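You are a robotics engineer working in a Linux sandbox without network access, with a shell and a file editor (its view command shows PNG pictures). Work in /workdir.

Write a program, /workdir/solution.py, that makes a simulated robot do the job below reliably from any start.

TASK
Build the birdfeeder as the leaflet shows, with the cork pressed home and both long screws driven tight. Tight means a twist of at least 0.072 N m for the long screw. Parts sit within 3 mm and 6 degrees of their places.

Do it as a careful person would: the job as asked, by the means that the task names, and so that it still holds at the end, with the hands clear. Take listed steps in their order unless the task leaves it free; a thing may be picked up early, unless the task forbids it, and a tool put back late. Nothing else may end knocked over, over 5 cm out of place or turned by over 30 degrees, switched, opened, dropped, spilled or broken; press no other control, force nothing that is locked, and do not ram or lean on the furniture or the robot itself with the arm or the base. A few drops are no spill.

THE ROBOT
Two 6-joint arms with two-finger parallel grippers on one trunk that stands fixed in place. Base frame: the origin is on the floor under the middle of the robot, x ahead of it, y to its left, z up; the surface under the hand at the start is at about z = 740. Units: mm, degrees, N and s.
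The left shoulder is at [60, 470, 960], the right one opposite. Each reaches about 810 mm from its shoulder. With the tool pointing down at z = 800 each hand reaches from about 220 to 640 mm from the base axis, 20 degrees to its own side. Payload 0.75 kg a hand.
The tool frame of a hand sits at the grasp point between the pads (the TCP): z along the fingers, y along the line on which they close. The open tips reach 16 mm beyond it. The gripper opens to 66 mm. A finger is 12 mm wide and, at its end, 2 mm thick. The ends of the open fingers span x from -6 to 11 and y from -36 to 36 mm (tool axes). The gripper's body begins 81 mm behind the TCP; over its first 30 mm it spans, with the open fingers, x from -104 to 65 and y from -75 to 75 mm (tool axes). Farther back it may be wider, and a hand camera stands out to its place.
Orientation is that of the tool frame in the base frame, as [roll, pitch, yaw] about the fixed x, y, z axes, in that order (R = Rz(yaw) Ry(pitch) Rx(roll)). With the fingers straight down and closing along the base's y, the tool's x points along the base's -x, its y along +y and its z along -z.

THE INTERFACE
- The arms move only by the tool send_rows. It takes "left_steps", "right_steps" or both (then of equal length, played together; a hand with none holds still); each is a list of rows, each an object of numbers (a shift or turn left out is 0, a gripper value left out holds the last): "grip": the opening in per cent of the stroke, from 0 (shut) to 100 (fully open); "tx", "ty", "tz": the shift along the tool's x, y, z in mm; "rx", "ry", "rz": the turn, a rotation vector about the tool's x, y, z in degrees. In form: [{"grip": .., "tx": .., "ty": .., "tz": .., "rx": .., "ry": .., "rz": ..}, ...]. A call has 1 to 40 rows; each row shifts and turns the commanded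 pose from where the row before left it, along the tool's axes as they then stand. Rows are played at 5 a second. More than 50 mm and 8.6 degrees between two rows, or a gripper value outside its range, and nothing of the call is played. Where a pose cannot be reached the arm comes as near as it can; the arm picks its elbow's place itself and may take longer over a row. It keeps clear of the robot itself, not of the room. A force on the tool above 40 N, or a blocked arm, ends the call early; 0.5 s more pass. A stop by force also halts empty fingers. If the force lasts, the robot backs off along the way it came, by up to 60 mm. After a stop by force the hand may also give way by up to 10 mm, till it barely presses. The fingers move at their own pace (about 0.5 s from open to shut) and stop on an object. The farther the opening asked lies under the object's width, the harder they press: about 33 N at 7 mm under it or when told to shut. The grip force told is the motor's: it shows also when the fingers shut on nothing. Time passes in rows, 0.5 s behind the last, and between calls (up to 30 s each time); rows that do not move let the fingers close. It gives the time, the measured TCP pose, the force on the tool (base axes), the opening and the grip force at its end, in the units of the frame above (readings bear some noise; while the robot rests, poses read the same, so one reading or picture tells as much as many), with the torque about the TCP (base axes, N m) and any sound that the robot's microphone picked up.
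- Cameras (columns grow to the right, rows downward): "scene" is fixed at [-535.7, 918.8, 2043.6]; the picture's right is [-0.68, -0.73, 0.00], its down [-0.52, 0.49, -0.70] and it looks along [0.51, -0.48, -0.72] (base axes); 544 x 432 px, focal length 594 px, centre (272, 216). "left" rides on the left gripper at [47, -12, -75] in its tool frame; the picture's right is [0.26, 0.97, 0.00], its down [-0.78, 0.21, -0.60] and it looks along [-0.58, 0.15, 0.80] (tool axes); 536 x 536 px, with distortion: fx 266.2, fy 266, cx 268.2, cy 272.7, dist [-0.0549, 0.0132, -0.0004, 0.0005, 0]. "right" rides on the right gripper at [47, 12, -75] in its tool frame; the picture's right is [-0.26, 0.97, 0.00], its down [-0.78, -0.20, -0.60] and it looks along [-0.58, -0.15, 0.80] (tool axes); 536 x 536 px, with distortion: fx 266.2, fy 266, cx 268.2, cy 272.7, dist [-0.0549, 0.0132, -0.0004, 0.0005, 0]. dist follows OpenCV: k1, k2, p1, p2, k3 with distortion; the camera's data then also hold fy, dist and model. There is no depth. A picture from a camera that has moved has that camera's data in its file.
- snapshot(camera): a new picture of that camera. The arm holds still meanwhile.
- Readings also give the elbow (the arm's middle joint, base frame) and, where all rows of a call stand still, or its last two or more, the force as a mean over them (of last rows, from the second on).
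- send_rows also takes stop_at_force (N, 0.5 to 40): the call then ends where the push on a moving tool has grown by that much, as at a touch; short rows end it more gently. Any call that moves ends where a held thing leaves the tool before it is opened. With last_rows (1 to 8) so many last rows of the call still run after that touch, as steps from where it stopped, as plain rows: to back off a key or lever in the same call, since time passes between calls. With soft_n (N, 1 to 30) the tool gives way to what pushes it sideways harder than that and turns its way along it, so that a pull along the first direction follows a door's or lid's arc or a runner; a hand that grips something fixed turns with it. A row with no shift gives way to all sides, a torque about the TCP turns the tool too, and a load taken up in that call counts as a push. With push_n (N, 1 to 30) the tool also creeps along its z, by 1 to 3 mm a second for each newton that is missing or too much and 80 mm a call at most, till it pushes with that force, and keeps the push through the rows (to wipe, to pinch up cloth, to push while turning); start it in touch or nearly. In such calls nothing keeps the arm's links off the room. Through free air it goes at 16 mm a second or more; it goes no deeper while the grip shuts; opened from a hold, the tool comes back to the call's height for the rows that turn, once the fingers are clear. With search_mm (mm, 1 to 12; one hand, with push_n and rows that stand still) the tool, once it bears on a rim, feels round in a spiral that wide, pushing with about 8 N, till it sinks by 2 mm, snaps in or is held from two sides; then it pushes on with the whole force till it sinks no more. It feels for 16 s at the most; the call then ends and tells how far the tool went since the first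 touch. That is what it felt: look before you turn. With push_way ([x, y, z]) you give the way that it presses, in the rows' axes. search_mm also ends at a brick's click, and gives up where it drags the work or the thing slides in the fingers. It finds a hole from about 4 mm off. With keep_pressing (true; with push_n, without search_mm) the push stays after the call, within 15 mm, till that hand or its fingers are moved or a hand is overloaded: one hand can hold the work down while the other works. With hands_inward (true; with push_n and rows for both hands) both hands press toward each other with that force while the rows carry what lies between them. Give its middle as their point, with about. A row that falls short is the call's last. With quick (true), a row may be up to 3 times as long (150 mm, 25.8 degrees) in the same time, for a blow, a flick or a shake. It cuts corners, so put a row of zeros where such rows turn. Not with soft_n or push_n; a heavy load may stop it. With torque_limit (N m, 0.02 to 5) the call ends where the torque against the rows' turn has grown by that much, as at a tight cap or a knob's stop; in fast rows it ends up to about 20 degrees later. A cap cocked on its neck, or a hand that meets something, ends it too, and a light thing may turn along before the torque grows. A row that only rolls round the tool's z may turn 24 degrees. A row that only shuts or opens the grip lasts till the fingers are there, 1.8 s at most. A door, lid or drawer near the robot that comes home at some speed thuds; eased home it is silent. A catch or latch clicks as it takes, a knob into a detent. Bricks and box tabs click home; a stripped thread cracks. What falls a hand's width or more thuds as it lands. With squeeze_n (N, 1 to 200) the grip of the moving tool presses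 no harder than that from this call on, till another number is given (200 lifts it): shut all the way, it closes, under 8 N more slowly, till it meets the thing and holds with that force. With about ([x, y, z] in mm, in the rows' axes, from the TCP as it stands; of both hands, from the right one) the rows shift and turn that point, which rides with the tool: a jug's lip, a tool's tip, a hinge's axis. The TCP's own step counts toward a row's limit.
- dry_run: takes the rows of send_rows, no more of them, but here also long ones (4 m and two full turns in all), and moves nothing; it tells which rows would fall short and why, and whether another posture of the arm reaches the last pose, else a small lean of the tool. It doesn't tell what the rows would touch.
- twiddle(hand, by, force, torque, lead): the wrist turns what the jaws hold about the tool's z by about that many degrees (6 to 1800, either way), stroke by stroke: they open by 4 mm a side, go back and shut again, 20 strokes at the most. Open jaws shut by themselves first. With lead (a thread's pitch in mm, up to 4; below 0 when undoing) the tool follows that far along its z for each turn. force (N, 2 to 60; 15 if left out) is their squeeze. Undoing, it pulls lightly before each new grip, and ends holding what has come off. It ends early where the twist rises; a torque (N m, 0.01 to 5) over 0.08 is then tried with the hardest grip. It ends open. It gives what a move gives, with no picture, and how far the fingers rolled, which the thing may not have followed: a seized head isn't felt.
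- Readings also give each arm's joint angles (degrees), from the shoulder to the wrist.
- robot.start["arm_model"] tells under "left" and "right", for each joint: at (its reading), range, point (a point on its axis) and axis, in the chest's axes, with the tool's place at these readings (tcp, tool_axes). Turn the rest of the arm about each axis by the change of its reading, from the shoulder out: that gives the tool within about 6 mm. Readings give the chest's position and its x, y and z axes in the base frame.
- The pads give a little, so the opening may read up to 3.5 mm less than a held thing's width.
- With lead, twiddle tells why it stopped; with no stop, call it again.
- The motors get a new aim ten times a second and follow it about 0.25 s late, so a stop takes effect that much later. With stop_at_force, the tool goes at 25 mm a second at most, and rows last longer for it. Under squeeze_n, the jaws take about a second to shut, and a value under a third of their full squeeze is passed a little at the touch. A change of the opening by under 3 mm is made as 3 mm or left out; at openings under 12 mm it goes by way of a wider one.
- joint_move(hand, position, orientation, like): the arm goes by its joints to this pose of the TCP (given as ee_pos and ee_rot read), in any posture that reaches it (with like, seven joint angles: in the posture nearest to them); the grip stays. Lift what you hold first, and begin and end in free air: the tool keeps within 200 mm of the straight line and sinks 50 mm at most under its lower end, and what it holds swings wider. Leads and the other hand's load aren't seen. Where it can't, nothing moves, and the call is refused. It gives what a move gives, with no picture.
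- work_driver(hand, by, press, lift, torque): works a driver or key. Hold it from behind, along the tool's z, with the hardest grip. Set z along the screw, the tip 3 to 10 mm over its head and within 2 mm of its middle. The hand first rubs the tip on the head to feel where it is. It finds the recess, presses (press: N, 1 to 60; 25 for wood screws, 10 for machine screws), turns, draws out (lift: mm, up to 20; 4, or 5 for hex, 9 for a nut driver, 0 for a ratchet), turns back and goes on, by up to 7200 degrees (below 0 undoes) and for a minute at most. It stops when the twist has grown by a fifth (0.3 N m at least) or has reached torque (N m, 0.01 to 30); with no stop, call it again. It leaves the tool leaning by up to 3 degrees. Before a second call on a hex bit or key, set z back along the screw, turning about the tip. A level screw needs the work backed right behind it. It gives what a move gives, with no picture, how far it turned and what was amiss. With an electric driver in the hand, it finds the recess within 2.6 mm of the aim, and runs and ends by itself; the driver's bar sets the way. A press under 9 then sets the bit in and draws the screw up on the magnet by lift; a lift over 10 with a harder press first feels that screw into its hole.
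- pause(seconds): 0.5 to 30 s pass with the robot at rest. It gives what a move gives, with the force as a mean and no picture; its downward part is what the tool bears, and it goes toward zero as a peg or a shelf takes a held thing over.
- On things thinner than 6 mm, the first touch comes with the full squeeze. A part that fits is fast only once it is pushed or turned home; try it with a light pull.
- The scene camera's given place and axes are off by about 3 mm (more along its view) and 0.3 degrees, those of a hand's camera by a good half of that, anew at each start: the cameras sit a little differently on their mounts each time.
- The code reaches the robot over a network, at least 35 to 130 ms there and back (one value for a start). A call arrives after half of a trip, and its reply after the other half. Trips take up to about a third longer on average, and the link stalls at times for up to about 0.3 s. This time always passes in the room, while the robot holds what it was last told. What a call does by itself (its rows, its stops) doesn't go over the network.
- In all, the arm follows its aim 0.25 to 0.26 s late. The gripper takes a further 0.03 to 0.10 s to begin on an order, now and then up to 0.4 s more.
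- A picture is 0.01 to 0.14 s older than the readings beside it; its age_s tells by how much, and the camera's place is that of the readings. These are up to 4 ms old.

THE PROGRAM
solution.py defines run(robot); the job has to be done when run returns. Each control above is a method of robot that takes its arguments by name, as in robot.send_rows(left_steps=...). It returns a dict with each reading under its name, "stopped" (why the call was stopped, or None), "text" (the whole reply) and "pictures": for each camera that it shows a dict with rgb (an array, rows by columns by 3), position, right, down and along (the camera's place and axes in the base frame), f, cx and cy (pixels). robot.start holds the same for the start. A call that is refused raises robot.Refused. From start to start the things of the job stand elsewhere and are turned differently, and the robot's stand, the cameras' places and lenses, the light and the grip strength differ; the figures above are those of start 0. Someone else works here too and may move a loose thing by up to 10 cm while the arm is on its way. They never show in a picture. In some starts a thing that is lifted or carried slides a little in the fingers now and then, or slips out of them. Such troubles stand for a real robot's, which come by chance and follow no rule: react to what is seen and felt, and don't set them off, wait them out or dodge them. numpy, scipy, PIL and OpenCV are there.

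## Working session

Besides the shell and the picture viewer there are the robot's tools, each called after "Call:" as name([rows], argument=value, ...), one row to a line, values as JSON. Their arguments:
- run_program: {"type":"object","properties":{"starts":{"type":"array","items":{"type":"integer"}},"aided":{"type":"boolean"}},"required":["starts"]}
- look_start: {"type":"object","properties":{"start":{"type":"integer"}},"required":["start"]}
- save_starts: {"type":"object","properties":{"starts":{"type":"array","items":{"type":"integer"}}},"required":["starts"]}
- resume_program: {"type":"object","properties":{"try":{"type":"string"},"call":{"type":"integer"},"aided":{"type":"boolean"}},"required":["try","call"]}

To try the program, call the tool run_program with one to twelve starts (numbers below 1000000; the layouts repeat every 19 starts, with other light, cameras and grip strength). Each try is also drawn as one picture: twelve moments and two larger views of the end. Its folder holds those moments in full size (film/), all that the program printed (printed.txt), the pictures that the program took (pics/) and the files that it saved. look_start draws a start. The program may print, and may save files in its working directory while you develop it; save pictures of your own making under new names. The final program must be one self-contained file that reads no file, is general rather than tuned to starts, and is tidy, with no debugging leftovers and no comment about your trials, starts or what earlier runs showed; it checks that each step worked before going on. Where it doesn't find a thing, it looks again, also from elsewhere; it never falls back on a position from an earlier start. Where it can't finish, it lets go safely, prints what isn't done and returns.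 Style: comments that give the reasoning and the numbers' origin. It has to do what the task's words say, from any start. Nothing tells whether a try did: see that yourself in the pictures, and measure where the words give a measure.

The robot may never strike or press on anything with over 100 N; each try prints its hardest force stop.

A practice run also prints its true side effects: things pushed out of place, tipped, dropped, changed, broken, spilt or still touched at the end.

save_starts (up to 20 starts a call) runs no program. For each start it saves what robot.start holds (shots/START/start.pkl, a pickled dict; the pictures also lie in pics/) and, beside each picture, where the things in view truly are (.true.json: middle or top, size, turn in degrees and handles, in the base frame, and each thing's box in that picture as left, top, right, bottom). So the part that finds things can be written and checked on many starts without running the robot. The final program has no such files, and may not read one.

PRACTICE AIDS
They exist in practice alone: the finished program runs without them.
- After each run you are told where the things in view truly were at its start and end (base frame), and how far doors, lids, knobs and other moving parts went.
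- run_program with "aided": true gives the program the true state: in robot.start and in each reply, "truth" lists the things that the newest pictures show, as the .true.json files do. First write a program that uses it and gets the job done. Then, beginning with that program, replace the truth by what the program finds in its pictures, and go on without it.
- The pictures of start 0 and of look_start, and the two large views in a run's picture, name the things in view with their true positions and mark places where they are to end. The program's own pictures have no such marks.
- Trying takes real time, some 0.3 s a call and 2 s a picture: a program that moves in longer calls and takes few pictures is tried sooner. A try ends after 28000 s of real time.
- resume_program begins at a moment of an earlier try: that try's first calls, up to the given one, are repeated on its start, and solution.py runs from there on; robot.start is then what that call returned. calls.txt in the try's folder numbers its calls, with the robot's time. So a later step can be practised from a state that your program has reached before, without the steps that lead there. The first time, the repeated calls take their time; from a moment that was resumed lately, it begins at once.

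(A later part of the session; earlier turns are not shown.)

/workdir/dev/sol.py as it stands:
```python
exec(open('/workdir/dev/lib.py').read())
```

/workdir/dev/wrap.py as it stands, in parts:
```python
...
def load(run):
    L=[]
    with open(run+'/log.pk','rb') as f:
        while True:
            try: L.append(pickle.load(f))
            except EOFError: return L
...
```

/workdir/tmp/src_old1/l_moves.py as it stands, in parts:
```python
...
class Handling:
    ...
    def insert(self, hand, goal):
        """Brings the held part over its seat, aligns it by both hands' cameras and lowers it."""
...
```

```bash
cd /workdir; cat src/h_bench.py src/k_plan.py src/g_space.py
```

```text
# ----------------------------------------------------------------------------
# The bench: both hands and all things found so far.
# ----------------------------------------------------------------------------
# Till the table has been searched, everything up to the height of a standing driver counts as taken,
# and so does the far side, where the leaflet leans.
UNSEEN = [(Shape([box(150, 900, -700, 700, TABLE, TABLE + 230, False)], step=50), np.eye(4)),
          (Shape([box(650, 900, -700, 700, TABLE, TABLE + 270, False)], step=50), np.eye(4))]
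FEWEST = 20.0   # pixels of edge; fewer tell nothing


class Bench:
    def __init__(self, robot):
        self.robot, self.belief, self.things, self.unseen = robot, Belief(), [], UNSEEN
        self.left, self.right = self.hands = Hand(self, 'left'), Hand(self, 'right')

    def call(self, control, **arguments):
        try:
            reply = getattr(self.robot, control)(**arguments)
        except self.robot.Refused as refusal:
            raise Trouble(f'{control} was refused: {refusal}') from None
        if reply.get('heard'): note('heard', reply['heard'])  # DEV
        for hand in self.hands:
            if hand.name + '_ee_pos' in reply:
                hand.moved_to(hand.solve(hand.reading(reply), strict=False))
                hand.width = reply[hand.name + '_grip_width']
        return reply

    def other(self, hand):
        return self.right if hand is self.left else self.left

    def of(self, kind):
        return [thing for thing in self.things if thing.kind is kind]

    def solids(self, without=()):
        """The things that are in no hand, but for those named and what rests in them."""
        return self.unseen + [(thing.shape, thing.pose()) for thing in self.things
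                              if not thing.missing() and not {*thing.carriers()} & {*without, *self.hands}]

    def space(self, hand, without=(), postures=None):
        """The other arm counts where it stands, unless other postures, or none, are given."""
        other = self.other(hand)
        return Space(hand, self.solids(without), other, [other.q] if postures is None else postures)

    def make_way(self, hand, postures):
        """Parks the other arm if it is near any of the postures."""
        other = self.other(hand)
        space = Space(hand, [], other, [other.q], furniture=False)
        if any(space.room(q, OPENING, hand.load(), 30) < 30 for q in postures if q is not None):
            self.park(other)

    def travel(self, hand, goal, width=None):
        """Takes the hand to the joint angles; the other arm makes way if it has to."""
        if goal is None:
            raise Trouble(f'the {hand.name} arm cannot reach')
        widest = max(hand.width, width or 0)
        path = self.space(hand).route(hand.q, goal, widest, hand.load())
        if path is None and self.park(self.other(hand)):
            path = self.space(hand).route(hand.q, goal, widest, hand.load())
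        if path is None:
            raise Trouble(f'no free way for the {hand.name} arm')
        hand.follow(path, FAST if hand.held is None else 0.75 * FAST, width)

    def visit(self, hand, postures):
        """Takes the empty hand to the first of the postures that has a free way; tells whether one had."""
        for q in postures:
            if q is hand.q:
                return True
            path = self.space(hand).route(hand.q, q, OPENING, tries=10)
            if path is not None:
                hand.follow(path, FAST, OPENING)
                return True
        return False

    def park(self, hand):
        """Takes the hand to its own side, high up; tells whether it had to move."""
        goal = hand.joints_for(pose((290, 470 * hand.side, 1070), facing(0)))
        if np.abs(goal - hand.q).max() < 5:
            return False
        path = self.space(hand).route(hand.q, goal, hand.width, hand.load())
        if path is None:
            raise Trouble(f'no free way for the {hand.name} arm')
        hand.follow(path, FAST)
        return True

    def snap(self, hand):
        picture = self.call('snapshot', camera=hand.name)['pictures'][hand.name]
        hand.moved_to(hand.solve(given_pose(picture) @ inv(hand.mount), strict=False))
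        return View(hand, picture, hand.q, hand.width)

    def add(self, kind, T, deviations, parent=None):
        self.things.append(Thing(self.belief, kind, T, deviations, parent))
        return self.things[-1]

    def screens(self, point, thing=None):
        """What may hide the thing from a viewpoint: the other things and the other gripper, in the camera's frame."""
        other, back = self.other(point.arm), inv(point.pose())
        solids = [(t.shape, t.pose()) for t in self.things if t is not thing and not t.missing()] + [(other.gripper(), other.pose())]
        return [(shape, back @ T) for shape, T in solids]

    def match(self, view, thing, guess=None):
        """The thing's fit in the view; None if it does not show there."""
        expected, doubt = self.belief.relative(view, thing)[0], self.belief.doubt(view, thing)
        match = view.match(thing.shape, expected, doubt, self.screens(view, thing), guess, 8 if guess is None else 12)
        return match if match and match.support >= thing.kind.least and match.length >= FEWEST else None

    def absorb(self, views, thing, guess=None):
        """Learns from each view in turn; tells how many pixels of edge then fit in all."""
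        matches = []
        for view in views:
            matches.append(self.match(view, thing, guess))
            if matches[-1]:
                self.belief.learn(view, thing, matches[-1].T, matches[-1].weight, matches[-1].pull)
        matches[:-1] = [match and self.match(view, thing) for view, match in zip(views, matches[:-1])]
        return sum(match.length for match in matches if match)

    def measure(self, views, thing, upset=None):
        """Learns from the views; tells whether they show the thing. upset: the covariance of a disturbance
        that it may have had, which is believed only if it brings clearly more edges to fit."""
        before = self.belief.state()
        was = [self.belief.relative(view, thing)[0] for view in views]  # DEV
        length = self.absorb(views, thing)
        # The larger a thing, the more of its edges may fit somewhere by chance.
        chance = 2 * math.sqrt(thing.shape.half[:2].prod()) / 3
        needed = max(1.12 * length + 15 if thing.seat is None else 1.2 * length + 15 + chance, FEWEST + chance)
        best = self.belief.state()
        steady = length  # DEV
        for first in range(0 if upset is None else len(views)):
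            self.belief.restore(before)
            self.belief.loosen(thing.block, upset)
            moved = self.absorb(views[first:] + views[:first], thing)
            if moved > needed:
                length, needed, best = moved, moved, self.belief.state()
        self.belief.restore(best)
        note('  see', ''.join(view.arm.name[0] for view in views), thing.kind.name, 'MOVED %d >' % steady if steady != length else '', int(length), tw(inv(was[0]) @ self.belief.relative(views[0], thing)[0]))  # DEV
        for k, view in enumerate(views): record(len(views) - 1 - k, thing.kind.name, was[k], self.belief.relative(view, thing)[0])  # DEV
        return length > 0


# ----------------------------------------------------------------------------
# Plans: which hand takes a thing by which grasp, so that it can also put it in its place.
# ----------------------------------------------------------------------------
HOVER = 22.0   # mm over the entry at which a carried part is first measured
LOOK = 55.0    # mm farther back than just clear, from where a thing is first looked at


class Grasp:
    """T: the tool in the thing's frame; the fingers meet it at the point, `beyond` mm behind their ends.
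    size: its width there. depth: how far the fingers must draw back to be clear of it. A flat thing
    that is taken askew is held by two edges only: that does for setting it aside, not for seating it."""

    def __init__(self, point, yaw, pitch, roll, size, opening, depth, cost=0.0, beyond=0.0, round_=False):
        self.contact = TIP - beyond * EZ
        self.T = pose(point, facing(yaw, pitch, roll)) @ pose(-self.contact)
        self.size, self.opening, self.depth = size, opening, depth / math.cos(pitch * DEG)
        self.cost = cost + (pitch / 28) ** 2 + (roll / (16 if round_ else 6)) ** 2
        self.rough = abs(roll) > 6 and not round_

    def holds(self, width):
        """The opening reads up to 3.5 mm less than a held thing's width."""
        return max(self.size - (12 if self.rough else 4.5), 0.6) < width < self.size + 3


@functools.lru_cache(None)
def grasps(kind):
    """The fingers' ends are 10 mm wide, so a pitched hand is raised by 5 mm times the pitch's sine."""
    def both(*values):
        return sorted({s * value for value in values for s in SIGNS})

    def sin(degrees):
        return abs(math.sin(degrees * DEG))

    each, around = itertools.product, range(0, 360, 30)
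    if kind is BASE:
        walls = [((x, s * 71), 0) for x in (-45, 0, 45) for s in SIGNS] + [((s * 106, y), 90) for y in (-30, 30) for s in SIGNS]
        return [Grasp((*at, 18.5 + 5 * sin(pitch)), yaw + flip, pitch, 0, 8, 22, 18)
                for (at, yaw), flip, pitch in each(walls, (0, 180), both(0, 15, 30))]
    if kind is WEDGE:
        return [Grasp((0, 0, max(7.3, 1.5 + 27.5 * sin(roll)) + 5 * sin(pitch)), yaw, pitch, roll, 40, 52, 34)
                for yaw, pitch, roll in each((0, 180), both(0, 10, 20, 30, 40), both(0, 4, 8, 18, 26, 32))]
    if kind is PERCH:
        # The lower finger must stay off the table, which leaves less of it beyond the perch's axis.
        return [Grasp((0, 0, 0), yaw, pitch, roll, 12, opening, 18, round_=True,
                      beyond=min(3.5, 5.3 - (opening / 2 + 1.5) * sin(roll) - 5 * sin(pitch)))
                for yaw, pitch, roll in each((0, 180), both(0, 12, 24), both(0, 8, 16, 24)) for opening in [24 - abs(roll) / 4]]
    if kind is GABLE:
        return [Grasp((0, 0, 76), yaw, pitch, roll, 18, 36, 33)
                for yaw, pitch, roll in each((90, 270), both(0, 10, 20, 30), both(0, 5))]
    if kind is PANE:
        return [Grasp((0, 0, 50), yaw, pitch, 0, 3, 20, 27) for yaw, pitch in each((0, 180), both(0, 15, 30))]
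    if kind is ROOF:
        return [Grasp((0, 0, 32 + 5 * sin(pitch)), yaw, pitch, roll, 44, 58, 19)
                for yaw, pitch, roll in each((0, 180), both(0, 12, 24, 34), both(0, 4))]
    if kind is CORK:
        return [Grasp((0, 0, 13.5 + 5 * sin(pitch)), yaw, pitch, 0, 34, 50, 19)
                for yaw, pitch in each(around, both(0, 12, 24, 36))]
    if kind is HANGER:
        # By the ring's faces; or by its rim, which lets the hand lean across the hanger.
        return ([Grasp((0, 0, 39.5 + 5 * sin(pitch)), yaw, pitch, 0, 4.8, 22, 31)
                 for yaw, pitch in each((0, 180), both(0, 12, 24, 36, 45))]
                + [Grasp((0, 0, 49.7), yaw, pitch, 0, 25, 40, 28, cost=3, beyond=7)
                   for yaw, pitch in each((90, 270), both(12, 24, 36, 45))])
    if kind is SCREW:
        # From the side, under the head, so that the pads hold the shaft itself.
        return [Grasp((0, 0, 108), yaw, pitch, 0, 4, 24, 22, cost=-2, beyond=7) for yaw, pitch in each(around, both(40, 55))]
    # The driver, by its pads and with the TCP on its axis, as work_driver asks.
    return [Grasp((0, TIP[0] * s, 154 - TIP[2]), 90 * s, 0, 0, 42, 64, 90) for s in SIGNS]


def likenesses(kind):
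    """The turns of a thing that make no difference to it."""
    if kind is PERCH:
        return [pose(axes=turn(EZ, yaw) @ turn(EX, roll)) for yaw in (0, 180) for roll in range(-32, 33, 8)]
    return [flat(0, 0, 0, yaw) for yaw in range(0, 360, max(kind.symmetry, 30))]


class Goal:
    """Where a thing is let go: `short` mm over the pose T, after it has come down by `entry`.
    seat: that place in the base's frame, if it is one of the feeder's."""

    def __init__(self, T, entry, seat=None, likeness=np.eye(4), short=0.0, cost=0.0):
        self.T, self.entry, self.seat, self.likeness, self.short, self.cost = T, entry, seat, likeness, short, cost


def strain(hand, T):
    """A cost for a stretched arm, which sags, and for a wrist near straight or far rolled, which swings."""
    span = np.linalg.norm(T[:3, 3] - WRIST * T[:3, 2] - hand.shoulder)
    q = hand.joints_for(T) if span < REACH + 15 else None
    if q is None:
        return math.inf
    return (max(span - 550, 0) / 30) ** 2 + (max(30 - q[4], 0) / 12) ** 2 + (max(abs(q[3]) - 60, 0) / 30) ** 2


class Planner:
    """For one hand, in the room as it is; the other arm will make way."""

    def __init__(self, bench, hand, thing):
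        self.hand, self.thing, self.memory = hand, thing, {}
        self.before, self.after = bench.space(hand, postures=[]), bench.space(hand, [thing], postures=[])

    def crowding(self, space, legs):
        """legs: (tool pose or None, opening, load)."""
        cost = 0.0
        for T, width, load in legs:
            q = None if T is None else self.hand.joints_for(T)
            cost += math.inf if q is None else space.crowding(q, width, load)
            if cost == math.inf:
                break
        return cost

    def taking(self, grasp):
        if grasp not in self.memory:
            hand, T = self.hand, self.thing.pose() @ grasp.T
            self.memory[grasp] = self.crowding(self.before, (
                (T, grasp.opening, ()), (hand.standoff(T, grasp.depth), grasp.opening, ()),
                (hand.standoff(T, grasp.depth + LOOK), OPENING, ())))
            self.memory[grasp] += self.crowding(self.after, [(shifted(T, self.thing.kind.lift * EZ), grasp.size, ())])
        return self.memory[grasp]

    def placing(self, grasp, held, goal):
        T = shifted(goal.T @ held, goal.short * EZ)
        key = (np.rint(T[:3] * (20, 20, 20, 1)) + 0.0).tobytes()
        if key not in self.memory:
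            opening, load = min(grasp.opening, grasp.size + 10), [(self.thing.shape, inv(held))]
            self.memory[key] = self.crowding(self.after, (
                (T, opening, ()), (shifted(goal.T @ held, (goal.entry + HOVER) * EZ), grasp.size, load),
                (self.hand.standoff(T, grasp.depth + 10), opening, ())))
        return self.memory[key]


def plan(bench, thing, goals, limit=40.0):
    """The hand, grasp and goal of least cost, or None. A thing that is held already keeps its grasp."""
    options, holder = [], thing.parent if thing.parent in bench.hands else None
    for hand in [holder] if holder else bench.hands:
        planner = Planner(bench, hand, thing)
        for grasp in [hand.grasp] if holder else grasps(thing.kind):
            held = inv(thing.T) if holder else grasp.T
            cost = 0 if holder else grasp.cost + strain(hand, thing.pose() @ grasp.T)
            for goal in goals if cost < limit else ():
                if goal.seat is None or not grasp.rough:
                    hover = shifted(goal.T @ held, (goal.entry + HOVER) * EZ)
                    swing = angle_between(hover[:3, 0], (thing.pose() @ held)[:3, 0]) / 400
                    options.append((cost + goal.cost + strain(hand, hover) + swing, planner, grasp, held, goal))
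    best = None
    for cost, planner, grasp, held, goal in sorted(options, key=lambda option: option[0]):
        if cost >= limit:
            break
        cost += 0 if holder else planner.taking(grasp)
        if cost < limit:
            cost += planner.placing(grasp, held, goal)
        if cost < limit:
            best, limit = (planner.hand, grasp, goal), cost
    if best: note('plan', thing.kind.name, best[0].name, 'cost', float(limit), 'grasp', tw(inv(DOWN_T) @ best[1].T)[3:], 'goal', best[2].T[:3, 3], yaw_of(best[2].T), best[2].short)  # DEV
    return best


def watch_points(bench, watcher, thing, T, anchor, postures=None):
    """(The doubt in mm that it leaves, joint angles), best first, for each place from which a hand's camera
    shows a thing at the pose T against the anchor that it goes into. If the other hand holds the thing,
    that one will take up the postures, and its own picture counts too."""
    hand = bench.other(watcher)
    space = bench.space(watcher, postures=postures)
    tool = T @ inv(thing.T) if postures else hand.pose()
    others = [(t.shape, t.pose()) for t in bench.things
              if t is not thing and t is not anchor and np.linalg.norm((t.pose() - T)[:2, 3]) < 280]
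    subjects = [(thing.shape, T), (anchor.shape, anchor.pose())]
    # What counts is the end that goes in. But of a screw in its hole only the head shows, at a known height.
    sunk = thing.kind is SCREW and not postures
    corners = apply(T, thing.shape.corners)
    heights = corners[:, 2] * (-1 if sunk else 1)
    foot = corners[heights < heights.min() + 7]
    moves = np.vstack([np.c_[np.eye(3), -skew(point)] * [[1], [1], [0.5]] for point in foot]) / math.sqrt(len(foot))

    def information(point, gripper):
        back, doubt = inv(point.pose()), 0
        for (shape, at), other in zip(subjects, subjects[::-1]):
            rows = point.visible(shape, back @ at, [(s, back @ To) for s, To in others + gripper + [other]], stride=3)
            weight = np.diag((spread((5, 5, 0.1), 0.01) if sunk and shape is thing.shape else spread(5, 5)) ** -2.0)
            if len(rows) > 3:
                edges = Edges(point.lens, rows, back @ at, 3 * shape.step)
                # Some 0.4 of the edges in sight are found, and too few make no match.
                weight = weight + edges.J.T @ (edges.weights(0.4)[:, None] * edges.J) * (4 * 0.4 * edges.share.sum() > FEWEST)
            doubt = doubt + adjoint(at) @ np.linalg.inv(weight) @ adjoint(at).T
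        return np.linalg.inv(doubt)

    own = information(Viewpoint(hand, postures[0], hand.width), []) if postures else 0
    point, camera = Viewpoint(watcher, watcher.q, OPENING), watcher.camera_on_hand()
    # The picture is freest some 12 degrees above its middle.
    sight = camera[:3, :3] @ (0, -math.sin(12 * DEG), math.cos(12 * DEG))
    candidates = [watcher.q] + [
        watcher.joints_for(pose(foot.mean(0) + 10 * EZ, facing(yaw, pitch)) @ pose(-distance * sight - camera[:3, 3]), margin=8)
        for yaw, pitch, distance in itertools.product(range(0, 360, 30), (15, 33, 50), (145, 175) if sunk else (180, 250, 320))]
    rated = []
    for point.q in candidates:
        if point.q is not None and point.q[4] > 15 and space.room(point.q, OPENING, enough=30) >= (30 if postures else BERTH):
            doubt = moves @ np.linalg.inv(own + information(point, [(hand.gripper(), tool)])) @ moves.T
            effort = 1 + np.abs(point.q - watcher.q).max() / 1000 + 0.15 * (point.q is not watcher.q)
            rated.append(((math.sqrt(np.trace(doubt)) + 0.15) * effort, point.q))
    note('watch', watcher.name, len(rated), np.sort([r[0] for r in rated])[:3])  # DEV
    return sorted(rated, key=lambda rating: rating[0])


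# ----------------------------------------------------------------------------
# Room to move.
# ----------------------------------------------------------------------------
LINK = 42.0      # an arm's half thickness
BERTH = 22.0     # kept on journeys: the tool trails its aim and cuts corners by some 10 mm


class Space:
    """What one hand has to keep clear of: the table, the stand, solids as (shape, pose), and the other
    arm in some postures. A load is a (shape, pose in the hand)."""

    def __init__(self, hand, solids, other=None, postures=(), furniture=True):
        self.hand, self.solids, self.furniture = hand, list(solids), furniture
        self.bones = np.vstack([other.bones(q) for q in postures]) if postures else np.zeros((0, 3))
        for q in postures:
            self.solids += [(shape, other.pose(q) @ T) for shape, T in [(other.gripper(OPENING), np.eye(4))] + other.load()]
        self.middles = np.array([apply(T, shape.middle) for shape, T in self.solids]).reshape(-1, 3)
        self.radii = np.array([shape.radius for shape, _ in self.solids])

    def gaps(self, q, width, load=(), enough=BERTH):
        """The room to each obstacle, up to enough."""
        hand = self.hand
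        T, gripper, bones = hand.pose(q), hand.gripper(width), hand.bones(q)
        if self.furniture:
            # The robot keeps its commanded pose off the stand by itself, and then stops short.
            yield gap(STAND, np.eye(4), gripper, hand.aim_for(q), enough + 3) - 3
        for shape, at in [(gripper, T)] + [(shape, T @ held) for shape, held in load]:
            if self.furniture:
                yield apply(at, shape.corners)[:, 2].min() - TABLE
                yield gap(STAND, np.eye(4), shape, at, enough + 2) - 2
            for k in np.flatnonzero(np.linalg.norm(self.middles - apply(at, shape.middle), axis=1)
                                    < self.radii + shape.radius + enough):
                yield gap(shape, at, *self.solids[k], enough)
            if len(self.bones):
                yield shape.distance(apply(inv(at), self.bones)).min() - LINK
        apart = np.linalg.norm(self.middles[:, None] - bones, axis=2).min(1, initial=np.inf)
        for k in np.flatnonzero(apart < self.radii + LINK + enough):
            shape, at = self.solids[k]
            yield shape.distance(apply(inv(at), bones)).min() - LINK
        yield np.linalg.norm(self.bones[:, None] - bones, axis=2).min(initial=np.inf) - 2 * LINK

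    def room(self, q, width, load=(), enough=BERTH):
        return min(enough, *self.gaps(q, width, load, enough))

    def crowding(self, q, width, load=(), least=0.5):
        """A cost for every obstacle within 12 mm; infinite where one is closer than `least`."""
        cost = 0.0
        for room in self.gaps(q, width, load, 12.0):
            if room < least:
                return math.inf
            cost += (max(12 - room, 0) / 8) ** 3
        return cost

    def raised(self, q, by):
        """The joints with the tool shifted, and drawn toward the shoulder where it is then out of reach."""
        T = shifted(self.hand.links(q)[0], by)
        wrist = T[:3, 3] - WRIST * T[:3, 2] - self.hand.shoulder
        beyond = np.linalg.norm(wrist[:2]) - math.sqrt(max((REACH - 10) ** 2 - wrist[2] ** 2, 0))
        q_up = self.hand.solve(shifted(T, -max(beyond, 0) * unit(wrist * (1, 1, 0))), strict=False)
        return np.clip(q + wrap(q_up - q), LOWEST + 5, HIGHEST - 5)

    def route(self, start, goal, width, load=(), tries=60):
        """Joint waypoints by way of a point over either end, with the corners cut: as low as gives the full
        berth, which grows from what there is at the ends. Then by points drawn at random; None if all fail."""
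        ends = [self.room(q, width, load) - 1.5 for q in (start, goal)]
        random = np.random.default_rng(0)
        rises = [(a * EZ, b * EZ) for a, b in ((0, 0), (40, 40), (90, 40), (40, 90), (100, 100), (170, 40), (40, 170),
                                               (170, 170), (250, 100), (100, 250), (260, 260))]
        rises += [random.uniform((-1, -1, 0.3), (1, 1, 1.6), (2, 3)) * random.uniform(30, 200, (2, 1)) for _ in range(tries)]
        for first, second in rises:
            corners = np.array([start, self.raised(start, first), self.raised(goal, second), goal])
            path = np.vstack([np.linspace(a, b, 1 + int(np.abs(b - a).max() / 2), endpoint=False)
                              for a, b in zip(corners, corners[1:])] + [goal])
            for _ in range(8):
                path[1:-1] = (path[:-2] + path[1:-1] + path[2:]) / 3
            poses = [self.hand.links(q)[0] for q in path]
            length = np.r_[0, np.cumsum([size_of(inv(a) @ b) for a, b in zip(poses, poses[1:])])]
            need = np.minimum(BERTH - 0.1, np.minimum(ends[0] + np.maximum(length - 20, 0) / 6,
                                                      ends[1] + np.maximum(length[-1] - length - 20, 0) / 6))
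            if all(room >= need[k] for k in random.permutation(len(path)) for room in self.gaps(path[k], width, load)):
                return path[1:]
        return None
```

```bash
cd /workdir; cat src/i_find.py src/j_survey.py; cat dev/harness.py
```

```text
# ----------------------------------------------------------------------------
# Finding things. Edges and colours of several views are laid on level planes over the table: at a
# thing's own height the views agree. Its pattern is then slid and turned over these planes.
# ----------------------------------------------------------------------------
CELL, STOREY = 3.0, 4.0   # mm between the cells, and between the planes


@functools.lru_cache(None)
def pattern(kind, rest):
    """In a resting pose: points of the level edges seen from above with their tangents, points inside the
    thing, and points around it."""
    shape, T, random = kind.shape, kind.rests[rest], np.random.default_rng(0)
    eye = apply(inv(T), (0, 0, 5000))
    rows = shape.edges(eye)
    rows = rows[~shape.hides(eye, rows[:, :3] + unit(eye) + 0.2 * (rows[:, 6:9] + rows[:, 9:12]))]
    points, tangents = apply(T, rows[:, :3]), rows[:, 3:6] @ T[:3, :3].T
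    level = random.permutation(np.flatnonzero(np.abs(tangents[:, 2]) < 0.5))[:110]
    cloud = shape.middle + (shape.half + 12) * random.uniform(-1, 1, (40000, 3))
    placed = apply(T, cloud)
    placed[:, 2] = np.rint(placed[:, 2] / (2 * STOREY)) * 2 * STOREY
    depth = np.where(placed[:, 2] > 0, shape.distance(apply(inv(T), placed)), np.inf)
    return points[level], tangents[level], placed[depth < -1.2][:30], placed[(depth > 7) & (depth < 12)][:30]


class Chart:
    """The evidence of some views for things whose middle lies between the corners low and high. What the
    known solids cover counts as unseen, so that nothing is found twice."""

    def __init__(self, views, low, high, known=(), reach=125.0, blur=2.0):
        self.views, self.blur, self.rim = views, blur, int(reach / CELL)
        self.low = np.array(low, float)
        self.size = 4 * ((np.array(high) - self.low) // (4 * CELL)).astype(int) + 4
        self.corner, self.extent = self.low - self.rim * CELL, self.size + 2 * self.rim
        self.cameras, self.free, self.memory, rows = [view.pose() for view in views], [], {}, []
        for view, T in zip(views, self.cameras):
            blocked = view.blocked.copy()
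            for shape, at in known:
                for prism in shape.prisms:
                    points = apply(inv(T) @ at, prism.corners)
                    if points[:, 2].max() > 10:
                        view.cover(blocked, points)
            self.free.append(1 - blocked.astype(np.float32))
            pixel, ray, onward, clear = view.edgels
            ray, onward = ray @ T[:3, :3].T, onward @ T[:3, :3].T
            use = (ray[:, 2] < -0.25) & (blocked[pixel] == 0)
            run = ray[use, :2] / -ray[use, 2:]
            step = onward[use, :2] / -onward[use, 2:] - run
            angle, length = 2 * np.arctan2(step[:, 1], step[:, 0]), np.linalg.norm(step, axis=1) * clear[use]
            rows.append(np.c_[np.tile(T[:3, 3], (len(run), 1)), run, length * np.cos(angle), length * np.sin(angle)])
        self.edgels = np.vstack(rows)

    @staticmethod
    def trust(drop, run):
        """The weight of a sight that runs so far sideways for each millimetre that it drops."""
        return (drop > 20) * np.minimum(330 / np.maximum(drop, 20), 1.2) ** 2 / (1 + (run ** 2).sum(1)) ** 1.5

    def lay_out(self, images, z):
        """The weighted sum of an image for each view over a plane. Every fourth cell is projected."""
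        if ('sights', z) not in self.memory:
            coarse = -(-self.extent // 4)
            grid = self.corner + CELL * (4 * np.stack(np.indices(coarse), -1).reshape(-1, 2) + 1.5)
            self.memory['sights', z] = sights = []
            for view, T in zip(self.views, self.cameras):
                drop, points = T[2, 3] - TABLE - z, apply(inv(T), np.c_[grid, np.full(len(grid), TABLE + z)])
                weight = self.trust(drop, (grid - T[:2, 3]) / max(drop, 20)) * (points[:, 2] > 10)
                sights.append([part.astype(np.float32).reshape(*coarse, -1) for part in (view.lens.project(points), weight)])
        total = 0
        for image, free, sight in zip(images, self.free, self.memory['sights', z]):
            pixels, weight = (cv2.resize(part, None, fx=4, fy=4) for part in sight)
            total = total + weight * cv2.remap(image * free, pixels, None, cv2.INTER_LINEAR)
        return total[:self.extent[0], :self.extent[1]]

    def plane(self, name, z):
        """'seen': the sum of the views' weights. 'edges': two planes, for the cosine and the sine of twice
        an edge's heading, in which clutter cancels. Any other name: the share of that colour."""
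        if (name, z) in self.memory:
            return self.memory[name, z]
        if name == 'seen':
            plane = self.lay_out([1] * len(self.views), z) + 0.12
        elif name == 'edges':
            eye, run, drop = self.edgels[:, :2], self.edgels[:, 3:5], self.edgels[:, 2] - TABLE - z
            cell = np.rint((eye + run * drop[:, None] - self.corner) / CELL).astype(int)
            inside = ((cell >= 0) & (cell < self.extent)).all(1)
            weight = (self.trust(drop, run) * drop)[inside] * 2.5 * self.blur / CELL ** 2
            sums = [np.bincount(cell[inside] @ (self.extent[1], 1), weight * part, self.extent.prod())
                    for part in self.edgels[inside, 5:].T]
            plane = np.array([cv2.GaussianBlur(part.reshape(self.extent), (0, 0), self.blur / CELL) for part in sums])
            plane /= self.plane('seen', 2 * STOREY * round(z / (2 * STOREY)))
            plane = (plane / np.sqrt(0.3 + (plane ** 2).sum(0))).astype(np.float32)
        else:
            plane = self.lay_out([view.colours[name] for view in self.views], z) / self.plane('seen', z)
        self.memory[name, z] = plane
        return plane

    def scores(self, kind, rest, yaw):
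        def add(total, plane, point, share):
            i, j = np.clip(np.rint(point[:2] / CELL).astype(int), -self.rim, self.rim) + self.rim
            cv2.scaleAdd(plane[i:i + self.size[0], j:j + self.size[1]], share, total, total)

        points, tangents, inside, around = (p @ turn(EZ, yaw).T for p in pattern(kind, rest))
        edge, colour = np.zeros((2, *self.size), np.float32)
        for point, tangent in zip(points, tangents):
            angle = 2 * math.atan2(tangent[1], tangent[0])
            for plane, share in zip(self.plane('edges', STOREY * round(point[2] / STOREY)), (math.cos(angle), math.sin(angle))):
                add(edge, plane, point, share / len(points))
        for cloud, share in ((inside, 1), (around, -0.5)):
            for point in cloud:
                add(colour, self.plane(kind.colour, point[2]), point, share / len(cloud))
        return np.maximum(edge, 0) * np.maximum(colour, 0)

    def places(self, kind, count, yaws=(0, 180)):
        """The likeliest poses, best first, with their scores. The yaw goes in steps of 5 mm at the thing's ends."""
        yaws = np.arange(yaws[0], min(yaws[0] + kind.symmetry, yaws[1]), min(15, 300 / kind.shape.half[:2].max()))
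        tries = list(itertools.product(range(len(kind.rests)), yaws))
        best, which = np.zeros(self.size, np.float32), np.zeros(self.size, int)
        for k, (rest, yaw) in enumerate(tries):
            score = self.scores(kind, rest, yaw)
            which[score > best] = k
            best = np.maximum(best, score)
        peaks = np.argwhere((best == cv2.dilate(best, np.ones((9, 9)))) & (best > 0.005))
        found = []
        for peak in peaks[np.argsort(-best[tuple(peaks.T)])][:count]:
            rest, yaw = tries[which[tuple(peak)]]
            found.append((flat(*self.low + CELL * peak, TABLE, yaw) @ kind.rests[rest], best[tuple(peak)]))
        return found


# ----------------------------------------------------------------------------
# The survey: views from above, which calibrate the arms on the base and cover the table.
# ----------------------------------------------------------------------------
LOW, HIGH = (170, -500), (750, 590)   # the corners of the table's part that is within reach
CELLS = np.array([(x, y, TABLE + 15.0) for x in range(LOW[0] + 10, HIGH[0], 25) for y in range(LOW[1], HIGH[1], 25)])
# Large and plain things first: each hides its own edges from the search for the next.
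STOCK = ((LEAFLET, 1), (ROOF, 1), (DRIVER, 1), (DRIVER_BLOCK, 1), (SCREW_BLOCK, 1), (PERCH_RACK, 1), (GABLE, 2), (WEDGE, 1),
         (PANE_RACK, 1), (PERCH, 2), (CORK, 1), (HANGER, 1))


def lying(kind, mm, degrees):
    """The deviations of a thing that rests on the table; a round one has no yaw to be unsure of."""
    return spread((mm, mm, 0.2), (0.1, 0.1, degrees if kind.symmetry > 15 else 0.1))


class Survey:
    def __init__(self, bench):
        self.bench, self.views, self.base = bench, [], None
        self.seen = np.zeros(len(CELLS))
        self.outlooks = {hand: self.draw_outlooks(hand) for hand in bench.hands}

    def draw_outlooks(self, hand):
        """Viewpoints drawn at random high over the hand's side: joints, how well each cell shows, camera."""
        space, random, found = Space(hand, UNSEEN), np.random.default_rng(1), []
        point = Viewpoint(hand, hand.q, OPENING)
        while len(found) < 400:
            x, y, z, yaw, pitch, roll = random.uniform((200, -20, 1010, -130, -25, -20), (560, 560, 1090, 130, 35, 20))
            point.q = hand.joints_for(pose((x, y * hand.side, z), facing(yaw, pitch, roll)), margin=12)
            if point.q is not None and point.q[4] > 25 and abs(point.q[3]) < 70 and space.room(point.q, OPENING) >= BERTH:
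                found.append((point.q, self.quality(point), point.pose()))
        return found

    @staticmethod
    def quality(point):
        """For each cell: 1 where a millimetre of it covers 0.6 pixels or more."""
        T = point.pose()
        sight = CELLS - T[:3, 3]
        density = point.lens.focal[0] ** 2 * -sight[:, 2] / np.linalg.norm(sight, axis=1) ** 3
        return np.minimum(density / 0.6 ** 2, 1) * point.shows(apply(inv(T), CELLS))

    def view_from(self, hand, merit):
        """Takes a picture from the outlook of most merit for the way there. None is used twice."""
        outlooks = self.outlooks[hand]
        outlooks.sort(key=lambda outlook: merit(*outlook) / (1 + np.abs(outlook[0] - hand.q).max() / 250))
        q = outlooks.pop()[0]
        self.bench.make_way(hand, [q])
        self.bench.travel(hand, q, OPENING)
        self.views.append(self.bench.snap(hand))
        self.seen += self.quality(self.views[-1])
        return self.views[-1]

    def calibrate(self, hand):
        """Four views of the base from unlike postures. Till then the camera may be 6 degrees off, so the
        base is searched for in each picture anew."""
        point, postures = Viewpoint(hand, hand.q, OPENING), []
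        middle = np.linalg.norm(CELLS[:, :2] - (460, 20), axis=1) < 200

        def merit(q, cells, camera):
            if self.base is None:
                return np.minimum(cells, np.maximum(1.2 - self.seen, 0.1))[middle].sum()
            points = apply(inv(camera) @ self.base.T, BASE.shape.wire[::20])
            unlike = min([80] + [np.linalg.norm((q - p) * (1, 1, 1, 1.5, 1.5, 0.5)) for p in postures])
            return point.shows(points).mean() ** 3 / np.linalg.norm(points.mean(0)) * unlike

        for _ in range(9):
            if self.sight_base(self.view_from(hand, merit)):
                postures.append(hand.q)
            if len(postures) == 4:
                return
        raise Trouble(f'the {hand.name} camera did not find the base')

    def sight_base(self, view):
        centre, span = (np.array([460, 20]), 200) if self.base is None else (self.base.T[:2, 3], 110)
        for T, _ in Chart([view], centre - span, centre + span, blur=4).places(BASE, 2):
            guess, doubt = inv(view.pose()) @ T, np.diag(spread(20, 5) ** 2)
            match = view.match(BASE.shape, guess, doubt, search=12)
            if match and match.support > 0.55 and match.length > 600:
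                if self.base is None:
                    self.base = self.bench.add(BASE, T, lying(BASE, 30, 10))
                elif np.linalg.norm((T - self.base.T)[:2, 3]) > 45:
                    self.base.put(None, T, lying(BASE, 30, 10))
                turned = abs(wrap(yaw_of(T) - yaw_of(self.base.T))) > 90
                return self.bench.absorb([view], self.base, match.T @ flat(0, 0, 0, 180 * turned)) > 0
        return False

    def cover(self, hand, wanted, worth):
        """More views while one brings that many cells nearer to what is wanted of each."""
        def gain(q, cells, camera):
            return np.minimum(cells, np.maximum(wanted - self.seen, 0)).sum()

        while max(gain(*outlook) for outlook in self.outlooks[hand]) > worth:
            view = self.view_from(hand, gain)
            if self.base.parent is None and not self.base.lost:
                self.bench.absorb([view], self.base)

    def examine(self, kind, T):
        """The support that the four best views give to a thing near that pose, and the pose that they fit."""
        sights = []
        for view in self.views:
            expected, screens = inv(view.pose()) @ T, self.bench.screens(view)[:-1]
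            rows = view.visible(kind.shape, expected, screens, stride=4)
            if len(rows) > 3:
                sights.append((Edges(view.lens, rows, expected, 4 * kind.shape.step).share.sum(), view, expected, screens))
        shown, due, twist = 1e-6, 100.0, np.zeros(6)
        for _, view, expected, screens in sorted(sights, key=lambda sight: -sight[0])[:4]:
            match = view.match(kind.shape, expected, np.diag(spread((4, 4, 1.5), (0.4, 0.4, 3)) ** 2), screens)
            if match:
                shown, due = shown + match.length, due + match.length / max(match.support, 1e-3)
                twist += match.length * to_twist(inv(expected) @ match.T)
        return shown / due, T @ from_twist(twist / shown * (1, 1, 0, 0, 0, 1))

    def fits_in(self, kind, T):
        """No two things share a place, but for a driver's shaft and the hole in its block."""
        drivers = self.bench.of(DRIVER) if kind is DRIVER_BLOCK else []
        if drivers and np.abs(np.abs(apply(inv(T), drivers[0].pose()[:3, 3])[:2]) - (41.5, 0)).max() > 12:
            return False
        return all(gap(kind.shape, T, thing.shape, thing.pose(), 0) > -3.5
                   for thing in self.bench.things if not thing.missing() and thing not in drivers)

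    def find(self, kind, count, low=LOW, high=HIGH):
        """Up to that many poses of things of the kind that are not known yet."""
        known = [(thing.shape, thing.pose()) for thing in self.bench.things if not thing.missing()]
        if kind is LEAFLET:
            places = Chart(self.views, (600, -100), (900, 450), known, reach=220).places(kind, 12, (-125, -55))
        else:
            places = Chart(self.views, low, high, known).places(kind, 12)
        turns = (0, 180) if kind is GABLE else (0,)
        rated = []
        for T, score in places:
            # A clear favourite needs no rivals; the leaflet's long edge leaves it free to slide.
            sure = sum(support > 1.5 * kind.least for _, support, _ in rated) >= count
            if score < 0.04 or sure and score < (0.8 if kind is LEAFLET else 0.9) * places[count - 1][1]:
                break
            support, T = max((self.examine(kind, T @ flat(0, 0, 0, yaw)) for yaw in turns), key=lambda fit: fit[0])
            if support > kind.least and self.fits_in(kind, T):
                rated.append((score * support ** 2, support, T))
        found = []
        for merit, support, T in sorted(rated, key=lambda rating: -rating[0]):
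            note('find', kind.name, merit / support ** 2, support, T[:3, 3], yaw_of(T))  # DEV
            if all(gap(kind.shape, T, kind.shape, other, 0) >= 0 and np.linalg.norm((T - other)[:3, 3]) > 10 for other in found):
                found.append(T)
        return found[:count]

    def fill(self, holder):
        """Racks and blocks tell where their contents stand; the close look before a grasp confirms it."""
        add = self.bench.add
        if holder.kind is PANE_RACK:
            for s in SIGNS:
                add(PANE, pose((0, s * 30, 7.8)), spread((2, 0.5, 0.3), (1, 0.1, 0.3)), holder)
        elif holder.kind is SCREW_BLOCK:
            for s in SIGNS:
                add(SCREW, pose((s * 25, 0, 6)), spread(0.5, (0.7, 0.7, 0.1)), holder)
        elif holder.kind is DRIVER_BLOCK:
            driver, = self.bench.of(DRIVER)
            x = math.copysign(41.5, apply(inv(holder.T), driver.T[:3, 3])[0])
            driver.put(holder, pose((x, 0, 6)), spread(1, (0.7, 0.7, 3)))
            add(HAND_DRIVER, pose((-x, 0, 0)), spread(1, 1), holder)

    def take_stock(self):
        """Finds everything; while something is missing the table is covered more densely."""
        bench = self.bench
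        bench.park(bench.right)
        for wanted in (1.8, 3.0, 4.2):
            for hand in bench.hands:
                if wanted < 2:
                    self.calibrate(hand)
                self.cover(hand, wanted * (CELLS[:, 1] > (0 if hand is bench.left else -np.inf)), 25)
                bench.park(hand)
            for kind, count in STOCK:
                if len(bench.of(kind)) < count and (kind is not DRIVER_BLOCK or bench.of(DRIVER)):
                    for T in self.find(kind, count - len(bench.of(kind))):
                        self.fill(bench.add(kind, T, lying(kind, 3, 2)))
            missing = [kind.name for kind, count in STOCK if len(bench.of(kind)) < count]
            if not missing:
                bench.unseen = []
                return
        raise Trouble('not found: ' + ', '.join(missing))

    def find_again(self, thing):
        """Looks for a thing that is not where it was thought to be: around there first, then everywhere."""
        last, bench = thing.pose()[:2, 3], self.bench
        thing.lost, self.views, self.seen = True, [], np.zeros(len(CELLS))
        for reach, wanted in ((170, 1.8), (300, 2.5), (1200, 3.0)):
            near = np.abs(CELLS[:, :2] - last).max(1) < reach
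            for hand in sorted(bench.hands, key=lambda hand: -hand.side * last[1]):
                if hand.held is None:
                    self.cover(hand, wanted * near, 0.08 * min(near.sum(), 300))
            for T in self.find(thing.kind, 1, np.maximum(last - reach, LOW), np.minimum(last + reach, HIGH)):
                thing.put(None, T, lying(thing.kind, 3, 2))
                thing.lost = False
                return
        raise Trouble(f'the {thing.kind.name} is lost')
"dev only: runs the job with logging and checkpoints; tmp/resume.txt names a checkpoint to go on from"
import sys, os, pickle, time, traceback, json
sys.path.insert(0,'/workdir/dev')
import sol, wrap as W
import numpy as np
def consts():
    C={}
    for n,v in vars(sol).items():
        if isinstance(v,sol.Kind): C[n]=v; C[n+'.shape']=v.shape
    return C
class Pk(pickle.Pickler):
    def __init__(s,f,robot): super().__init__(f); s.ids={id(v):n for n,v in consts().items()}; s.ids[id(robot)]='robot'
    def persistent_id(s,o): return s.ids.get(id(o))
class Un(pickle.Unpickler):
    def __init__(s,f,robot): super().__init__(f); s.C=dict(consts(),robot=robot)
    def persistent_load(s,n): return s.C[n]
def save(job,what):
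    r=job.bench.robot; sol.note('=====',what); views=job.survey.views; job.survey.views=[]
    shapes=[h.shapes for h in job.bench.hands]
    for h in job.bench.hands: h.shapes={}
    with open(f'ck{r.n}.pk','wb') as f: Pk(f,r).dump(job)
    for h,s in zip(job.bench.hands,shapes): h.shapes=s
    job.survey.views=views
    stop=cfg().get('stop')
    if open('notes.txt').read().count('TROUBLE')>=cfg().get('troubles',99): raise Stop
    if stop and stop in what: raise Stop
class Stop(BaseException): pass
def cfg():
    try: return json.load(open('/workdir/tmp/cfg.json'))
    except Exception: return {}
def restore(path,robot):
    with open(path,'rb') as f: return Un(f,robot).load()
def run(robot,main=None):
    robot=W.Log(robot); sol.CLOCK[0]=robot; sol.NOTEF[0]=open('notes.txt','w'); sol.CHECK[0]=save; sol.FITF[0]=open('fits.pk','wb'); t0=time.time(); c0=time.process_time()
    ck=cfg().get('resume')
    if ck and robot.start['t']>0:
        job=restore('/workdir/runs/'+ck,robot); robot.n=int(ck.split('ck')[-1][:-3])
    else: job=sol.Job(robot)
    try: (main or (lambda j: j.run() if hasattr(j,'run') else j.build()))(job)
    except Stop: print('stopped by cfg')
    except Exception: print(traceback.format_exc()[-900:])
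    print('calls',robot.n,'sim %.0f real %.0f cpu %.0f'%(robot.last['t'],time.time()-t0,time.process_time()-c0))
```

```bash
cd /workdir; ls runs/022_start20 | head -30; grep -v '  see\|settle' runs/022_start20/notes.txt | cut -c1-420 | tail -40; cat runs/022_start20/calls.txt | tail -40 | cut -c1-220
```

```text
calls.txt
ck490.pk
ck511.pk
ck522.pk
film
film.png
fits.pk
log.pk
notes.txt
pics
printed.txt
solution.py
left_joint angles: [89.3, 40.0, 0.0, 61.7, -53.1, 58.3, 79.9]
left_elbow: [62.9, 232.1, 1152.1]
right_ee_pos: [317.0, -230.3, 1022.7]
right_ee_rot: [165.9, 7.5, 174.3]
right_force: [-1.8, -0.4, -2.5]
right_wrist_torque: [0.17, -0.22, -0.02]
right_grip_width: 41.6
right_gripper_force: 30.8
right_joint angles: [40.5, -10.7, 0.0, 110.4, 4.9, 65.1, 43.8]
right_elbow: [62.0, -467.9, 1265.9]
chest position: [0
522 1291   off [ -5.67 12.01  5.44 -9.08 -11.25 -0.23] sd [0.21 0.24 0.19 0.1 0.09 0.17]
522 1291 screw [-0.04 -0.07 0.81 0.27 -0.22 0. ]
522 1291 ===== driving a screw
522 1291 plan driver right cost 0.09 grasp [ 0. 0. 90.] goal [ 344.8 -198.8 888.9] 90.00 0.00
524 1297 watch left 9 [0.89 1.03 1.1 ]
526 1297   off [-0.5 -1.01 19.19 0.03 0.18 0.01] sd [0.2 0.24 0.19 0.1 0.08 0.16]
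527 1302   go 7 [ 1.27 -0.48 -0.65 -0.04 -0.07 0.09]
528 1304   go 7 [-0.49 -0.  0.35 0.06 0.02 -0.02]
530 1304   off [-0.53 -0.38 7.17 0.05 -0.03 -0.09] sd [0.19 0.22 0.17 0.09 0.08 0.15]
531 1329 drive the bit has left its recess t: 1328.7
left_ee_pos: [203.2, -142.9, 970.6]
left_ee_rot: [180.0, 52.8, 149.5]
left_force: [0.6, 0.0, 0.0]
left_wrist_torque: [0.04, 0.04, 0.0]
left_grip_width: 65.9
left_gripper_force: 0.1
left_joint angles: [89.3, 39.9, 0.0, 61.7, -53.2, 58.2, 80.0]
left_elbow: [62.9, 232.1, 1152.1]
right_ee_pos: [319.3, -231.5, 1023.1]
right_ee_rot: [166.0, 7.3, 174.2]
right_force: [-1.8, 1.2, -2.7]
right_wrist_torque: [0.18, -0.27, -0.13]
right_grip_width: 41.6
right_gripper_force: 30.7
right_joint angles: [40.0, -10.4, 0.0, 110.1, 5.1, 65.3, 43.3]
right_elbow: [62.8, -466.8, 1266.2]
chest position: [0.1,
534 1330   off [ -7.39 11.78  5.95 -8.13 -11.36 -0.28] sd [0.45 0.55 0.24 0.23 0.19 0.41]
534 1330 screw [-0.04 -0.06 0.89 0.25 -0.23 -0. ]
495 1197.7 s send_rows
496 1199.2 s send_rows
497 1204.8 s send_rows
498 1204.9 s snapshot
499 1209.8 s send_rows
500 1218.8 s send_rows
501 1221.7 s send_rows
502 1221.8 s snapshot
503 1222.0 s snapshot
504 1226.6 s send_rows
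505 1228.4 s send_rows
506 1228.5 s snapshot
507 1228.6 s snapshot
508 1253.4 s work_driver
509 1254.6 s send_rows
510 1254.7 s snapshot
511 1254.8 s snapshot
512 1257.1 s joint_move
513 1260.3 s send_rows
514 1260.5 s snapshot
515 1260.6 s snapshot
516 1265.0 s send_rows
517 1265.1 s snapshot
518 1265.2 s snapshot
519 1290.1 s work_driver
520 1291.3 s send_rows
521 1291.3 s snapshot
522 1291.5 s snapshot
523 1293.8 s joint_move
524 1297.0 s send_rows
525 1297.2 s snapshot
526 1297.4 s snapshot
527 1301.7 s send_rows
528 1303.5 s send_rows
529 1303.6 s snapshot
530 1303.8 s snapshot
531 1328.7 s work_driver
532 1329.8 s send_rows
533 1329.9 s snapshot
534 1330.0 s snapshot
```

View /workdir/runs/022_start20/film.png

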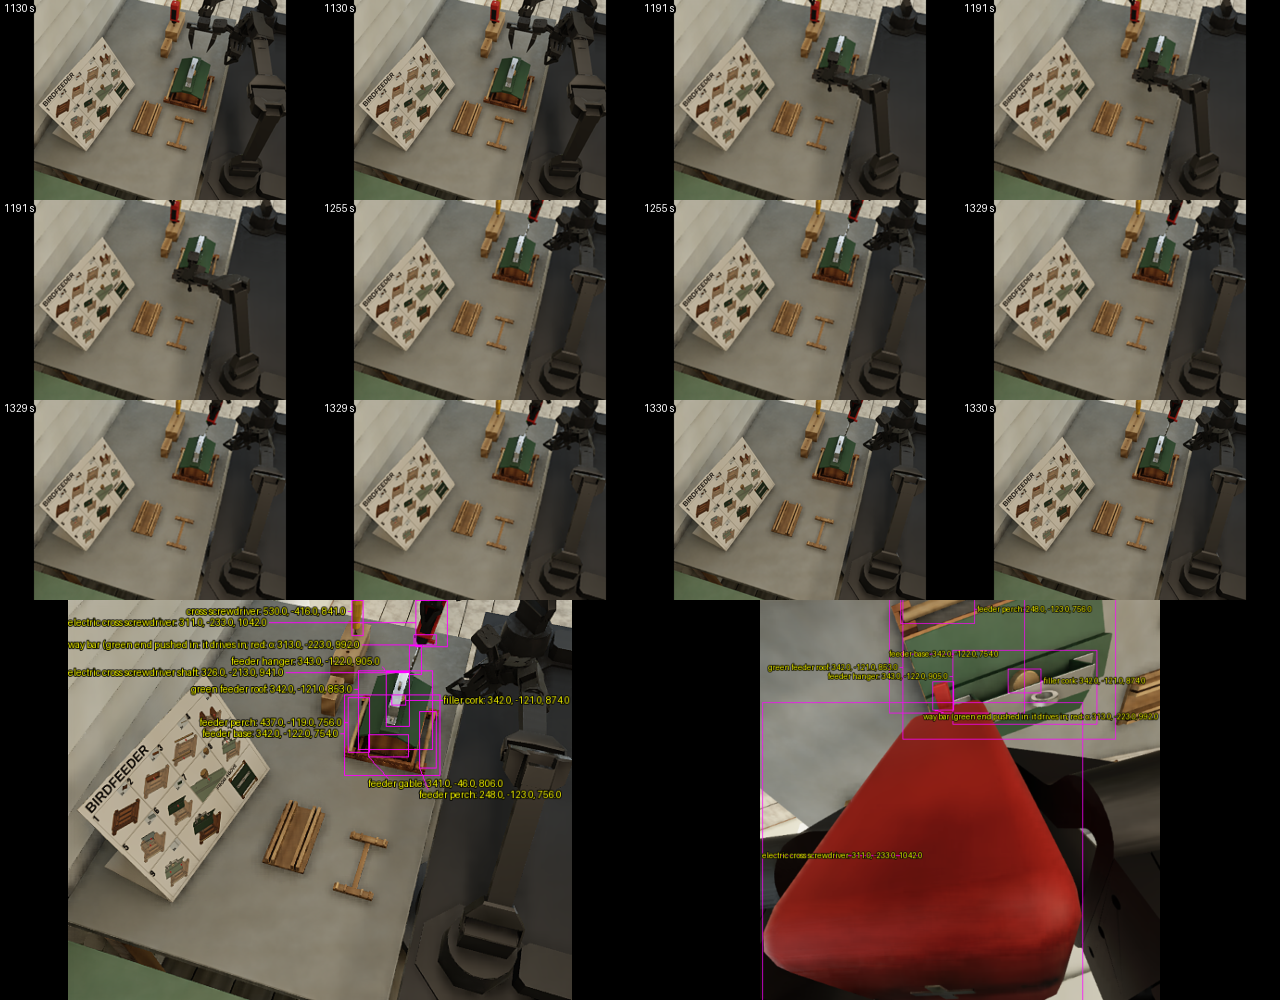

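```bash
cd /workdir; cat dev/wrap.py dev/ck.py; python - <<'E'
import sys; sys.path.insert(0,'dev')
import wrap as W
L=W.load('runs/022_start20/log.pk') if hasattr(W,'load') else None
print(type(L), len(L))
E
```

```text
"dev only: logs every call; pictures as png"
import pickle, time, cv2, numpy as np
def _pack(r):
    r=dict(r)
    if r.get('pictures'):
        r['pictures']={c:dict(p,rgb=cv2.imencode('.png',np.asarray(p['rgb']),[cv2.IMWRITE_PNG_COMPRESSION,1])[1].tobytes()) for c,p in r['pictures'].items()}
    return r
def unpack(r):
    r=dict(r)
    if r.get('pictures'):
        r['pictures']={c:dict(p,rgb=cv2.imdecode(np.frombuffer(p['rgb'],np.uint8),1)) for c,p in r['pictures'].items()}
    return r
class Log:
    def __init__(s,robot):
        s.robot=robot; s.Refused=robot.Refused; s.start=robot.start; s.f=open('log.pk','wb'); s.n=0; s.last=robot.start; s.real=0; s.t0=time.time()
        pickle.dump(('start',{},_pack(robot.start)),s.f)
    def __getattr__(s,n):
        def f(**k):
            t=time.time(); s.n+=1
            try: r=getattr(s.robot,n)(**k)
            except s.Refused as e:
                pickle.dump((n,k,{'refused':str(e)}),s.f); s.f.flush(); raise
            s.real+=time.time()-t
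            pickle.dump((n,k,_pack(r)),s.f); s.f.flush()
            if 'left_ee_pos' in r: s.last=r
            return r
        return f
def load(run):
    L=[]
    with open(run+'/log.pk','rb') as f:
        while True:
            try: L.append(pickle.load(f))
            except EOFError: return L
class Replay:
    class Refused(Exception): pass
    class End(BaseException): pass
    def __init__(s,run,until=None): s.L=load(run); s.start=unpack(s.L[0][2]); s.n=0; s.until=until or len(s.L)-1; s.last=s.start
    def __getattr__(s,n):
        def f(**k):
            if s.n>=s.until or s.L[s.n+1][0]!=n: raise s.End(f'{s.n} wanted {n}')
            s.n+=1; r=s.L[s.n][2]
            if 'refused' in r: raise s.Refused(r['refused'])
            if 'left_ee_pos' in r: s.last=r
            return unpack(r)
        return f
"load a checkpoint offline: job, L, first = open_ck('019',438); view(n) gives the picture of call n as a View"
import sys; sys.path.insert(0,'/workdir/dev')
import sol, harness, wrap as W
from sol import *
def open_ck(run,n):
    global L,first,job
    run=glob.glob('/workdir/runs/'+run+'*')[0]; L=W.load(run)
    first=int(open(run+'/notes.txt').readline().split()[0]) if L[0][2]['t']>0 else 0
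    job=harness.restore(f'{run}/ck{n}.pk',None); return job,L,first
def view(n):
    (nm,p),=W.unpack(L[n-first][2])['pictures'].items(); h=getattr(job.bench,nm)
    w=next(l[2][nm+'_grip_width'] for l in L[n-first::-1] if nm+'_grip_width' in l[2])
    return View(h,p,h.solve(given_pose(p)@inv(h.mount),strict=False),w)
def crop(v,things,centre,r=40,size=480,draw=True):
    c=v.lens.project(apply(inv(v.pose()),[centre]))[0]; sc=size/(2*r)
    M=np.array([[-sc,0,size/2+sc*c[0]],[0,-sc,size/2+sc*c[1]]])
    im=cv2.warpAffine(np.clip(v.image,0,255).astype(np.uint8)[:,:,::-1],M,(size,size),flags=cv2.INTER_CUBIC)
    for i,t in enumerate(things if draw else []):
        T=inv(v.pose())@t.pose(); rows=v.visible(t.shape,T,job.bench.screens(v,t)[:-1])
        for u,w in v.lens.project(apply(T,rows[:,:3]))@M[:,:2].T+M[:,2]:
            cv2.circle(im,(int(round(u)),int(round(w))),2,[(0,255,255),(255,255,0),(0,0,255),(255,0,255)][i%4],-1)
    return imTraceback (most recent call last):
  File "<stdin>", line 3, in <module>
  File "/workdir/dev/wrap.py", line 30, in load
    with open(run+'/log.pk','rb') as f:
         ~~~~^^^^^^^^^^^^^^^^^^^^
NotADirectoryError: [Errno 20] Not a directory: 'runs/022_start20/log.pk/log.pk'
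```

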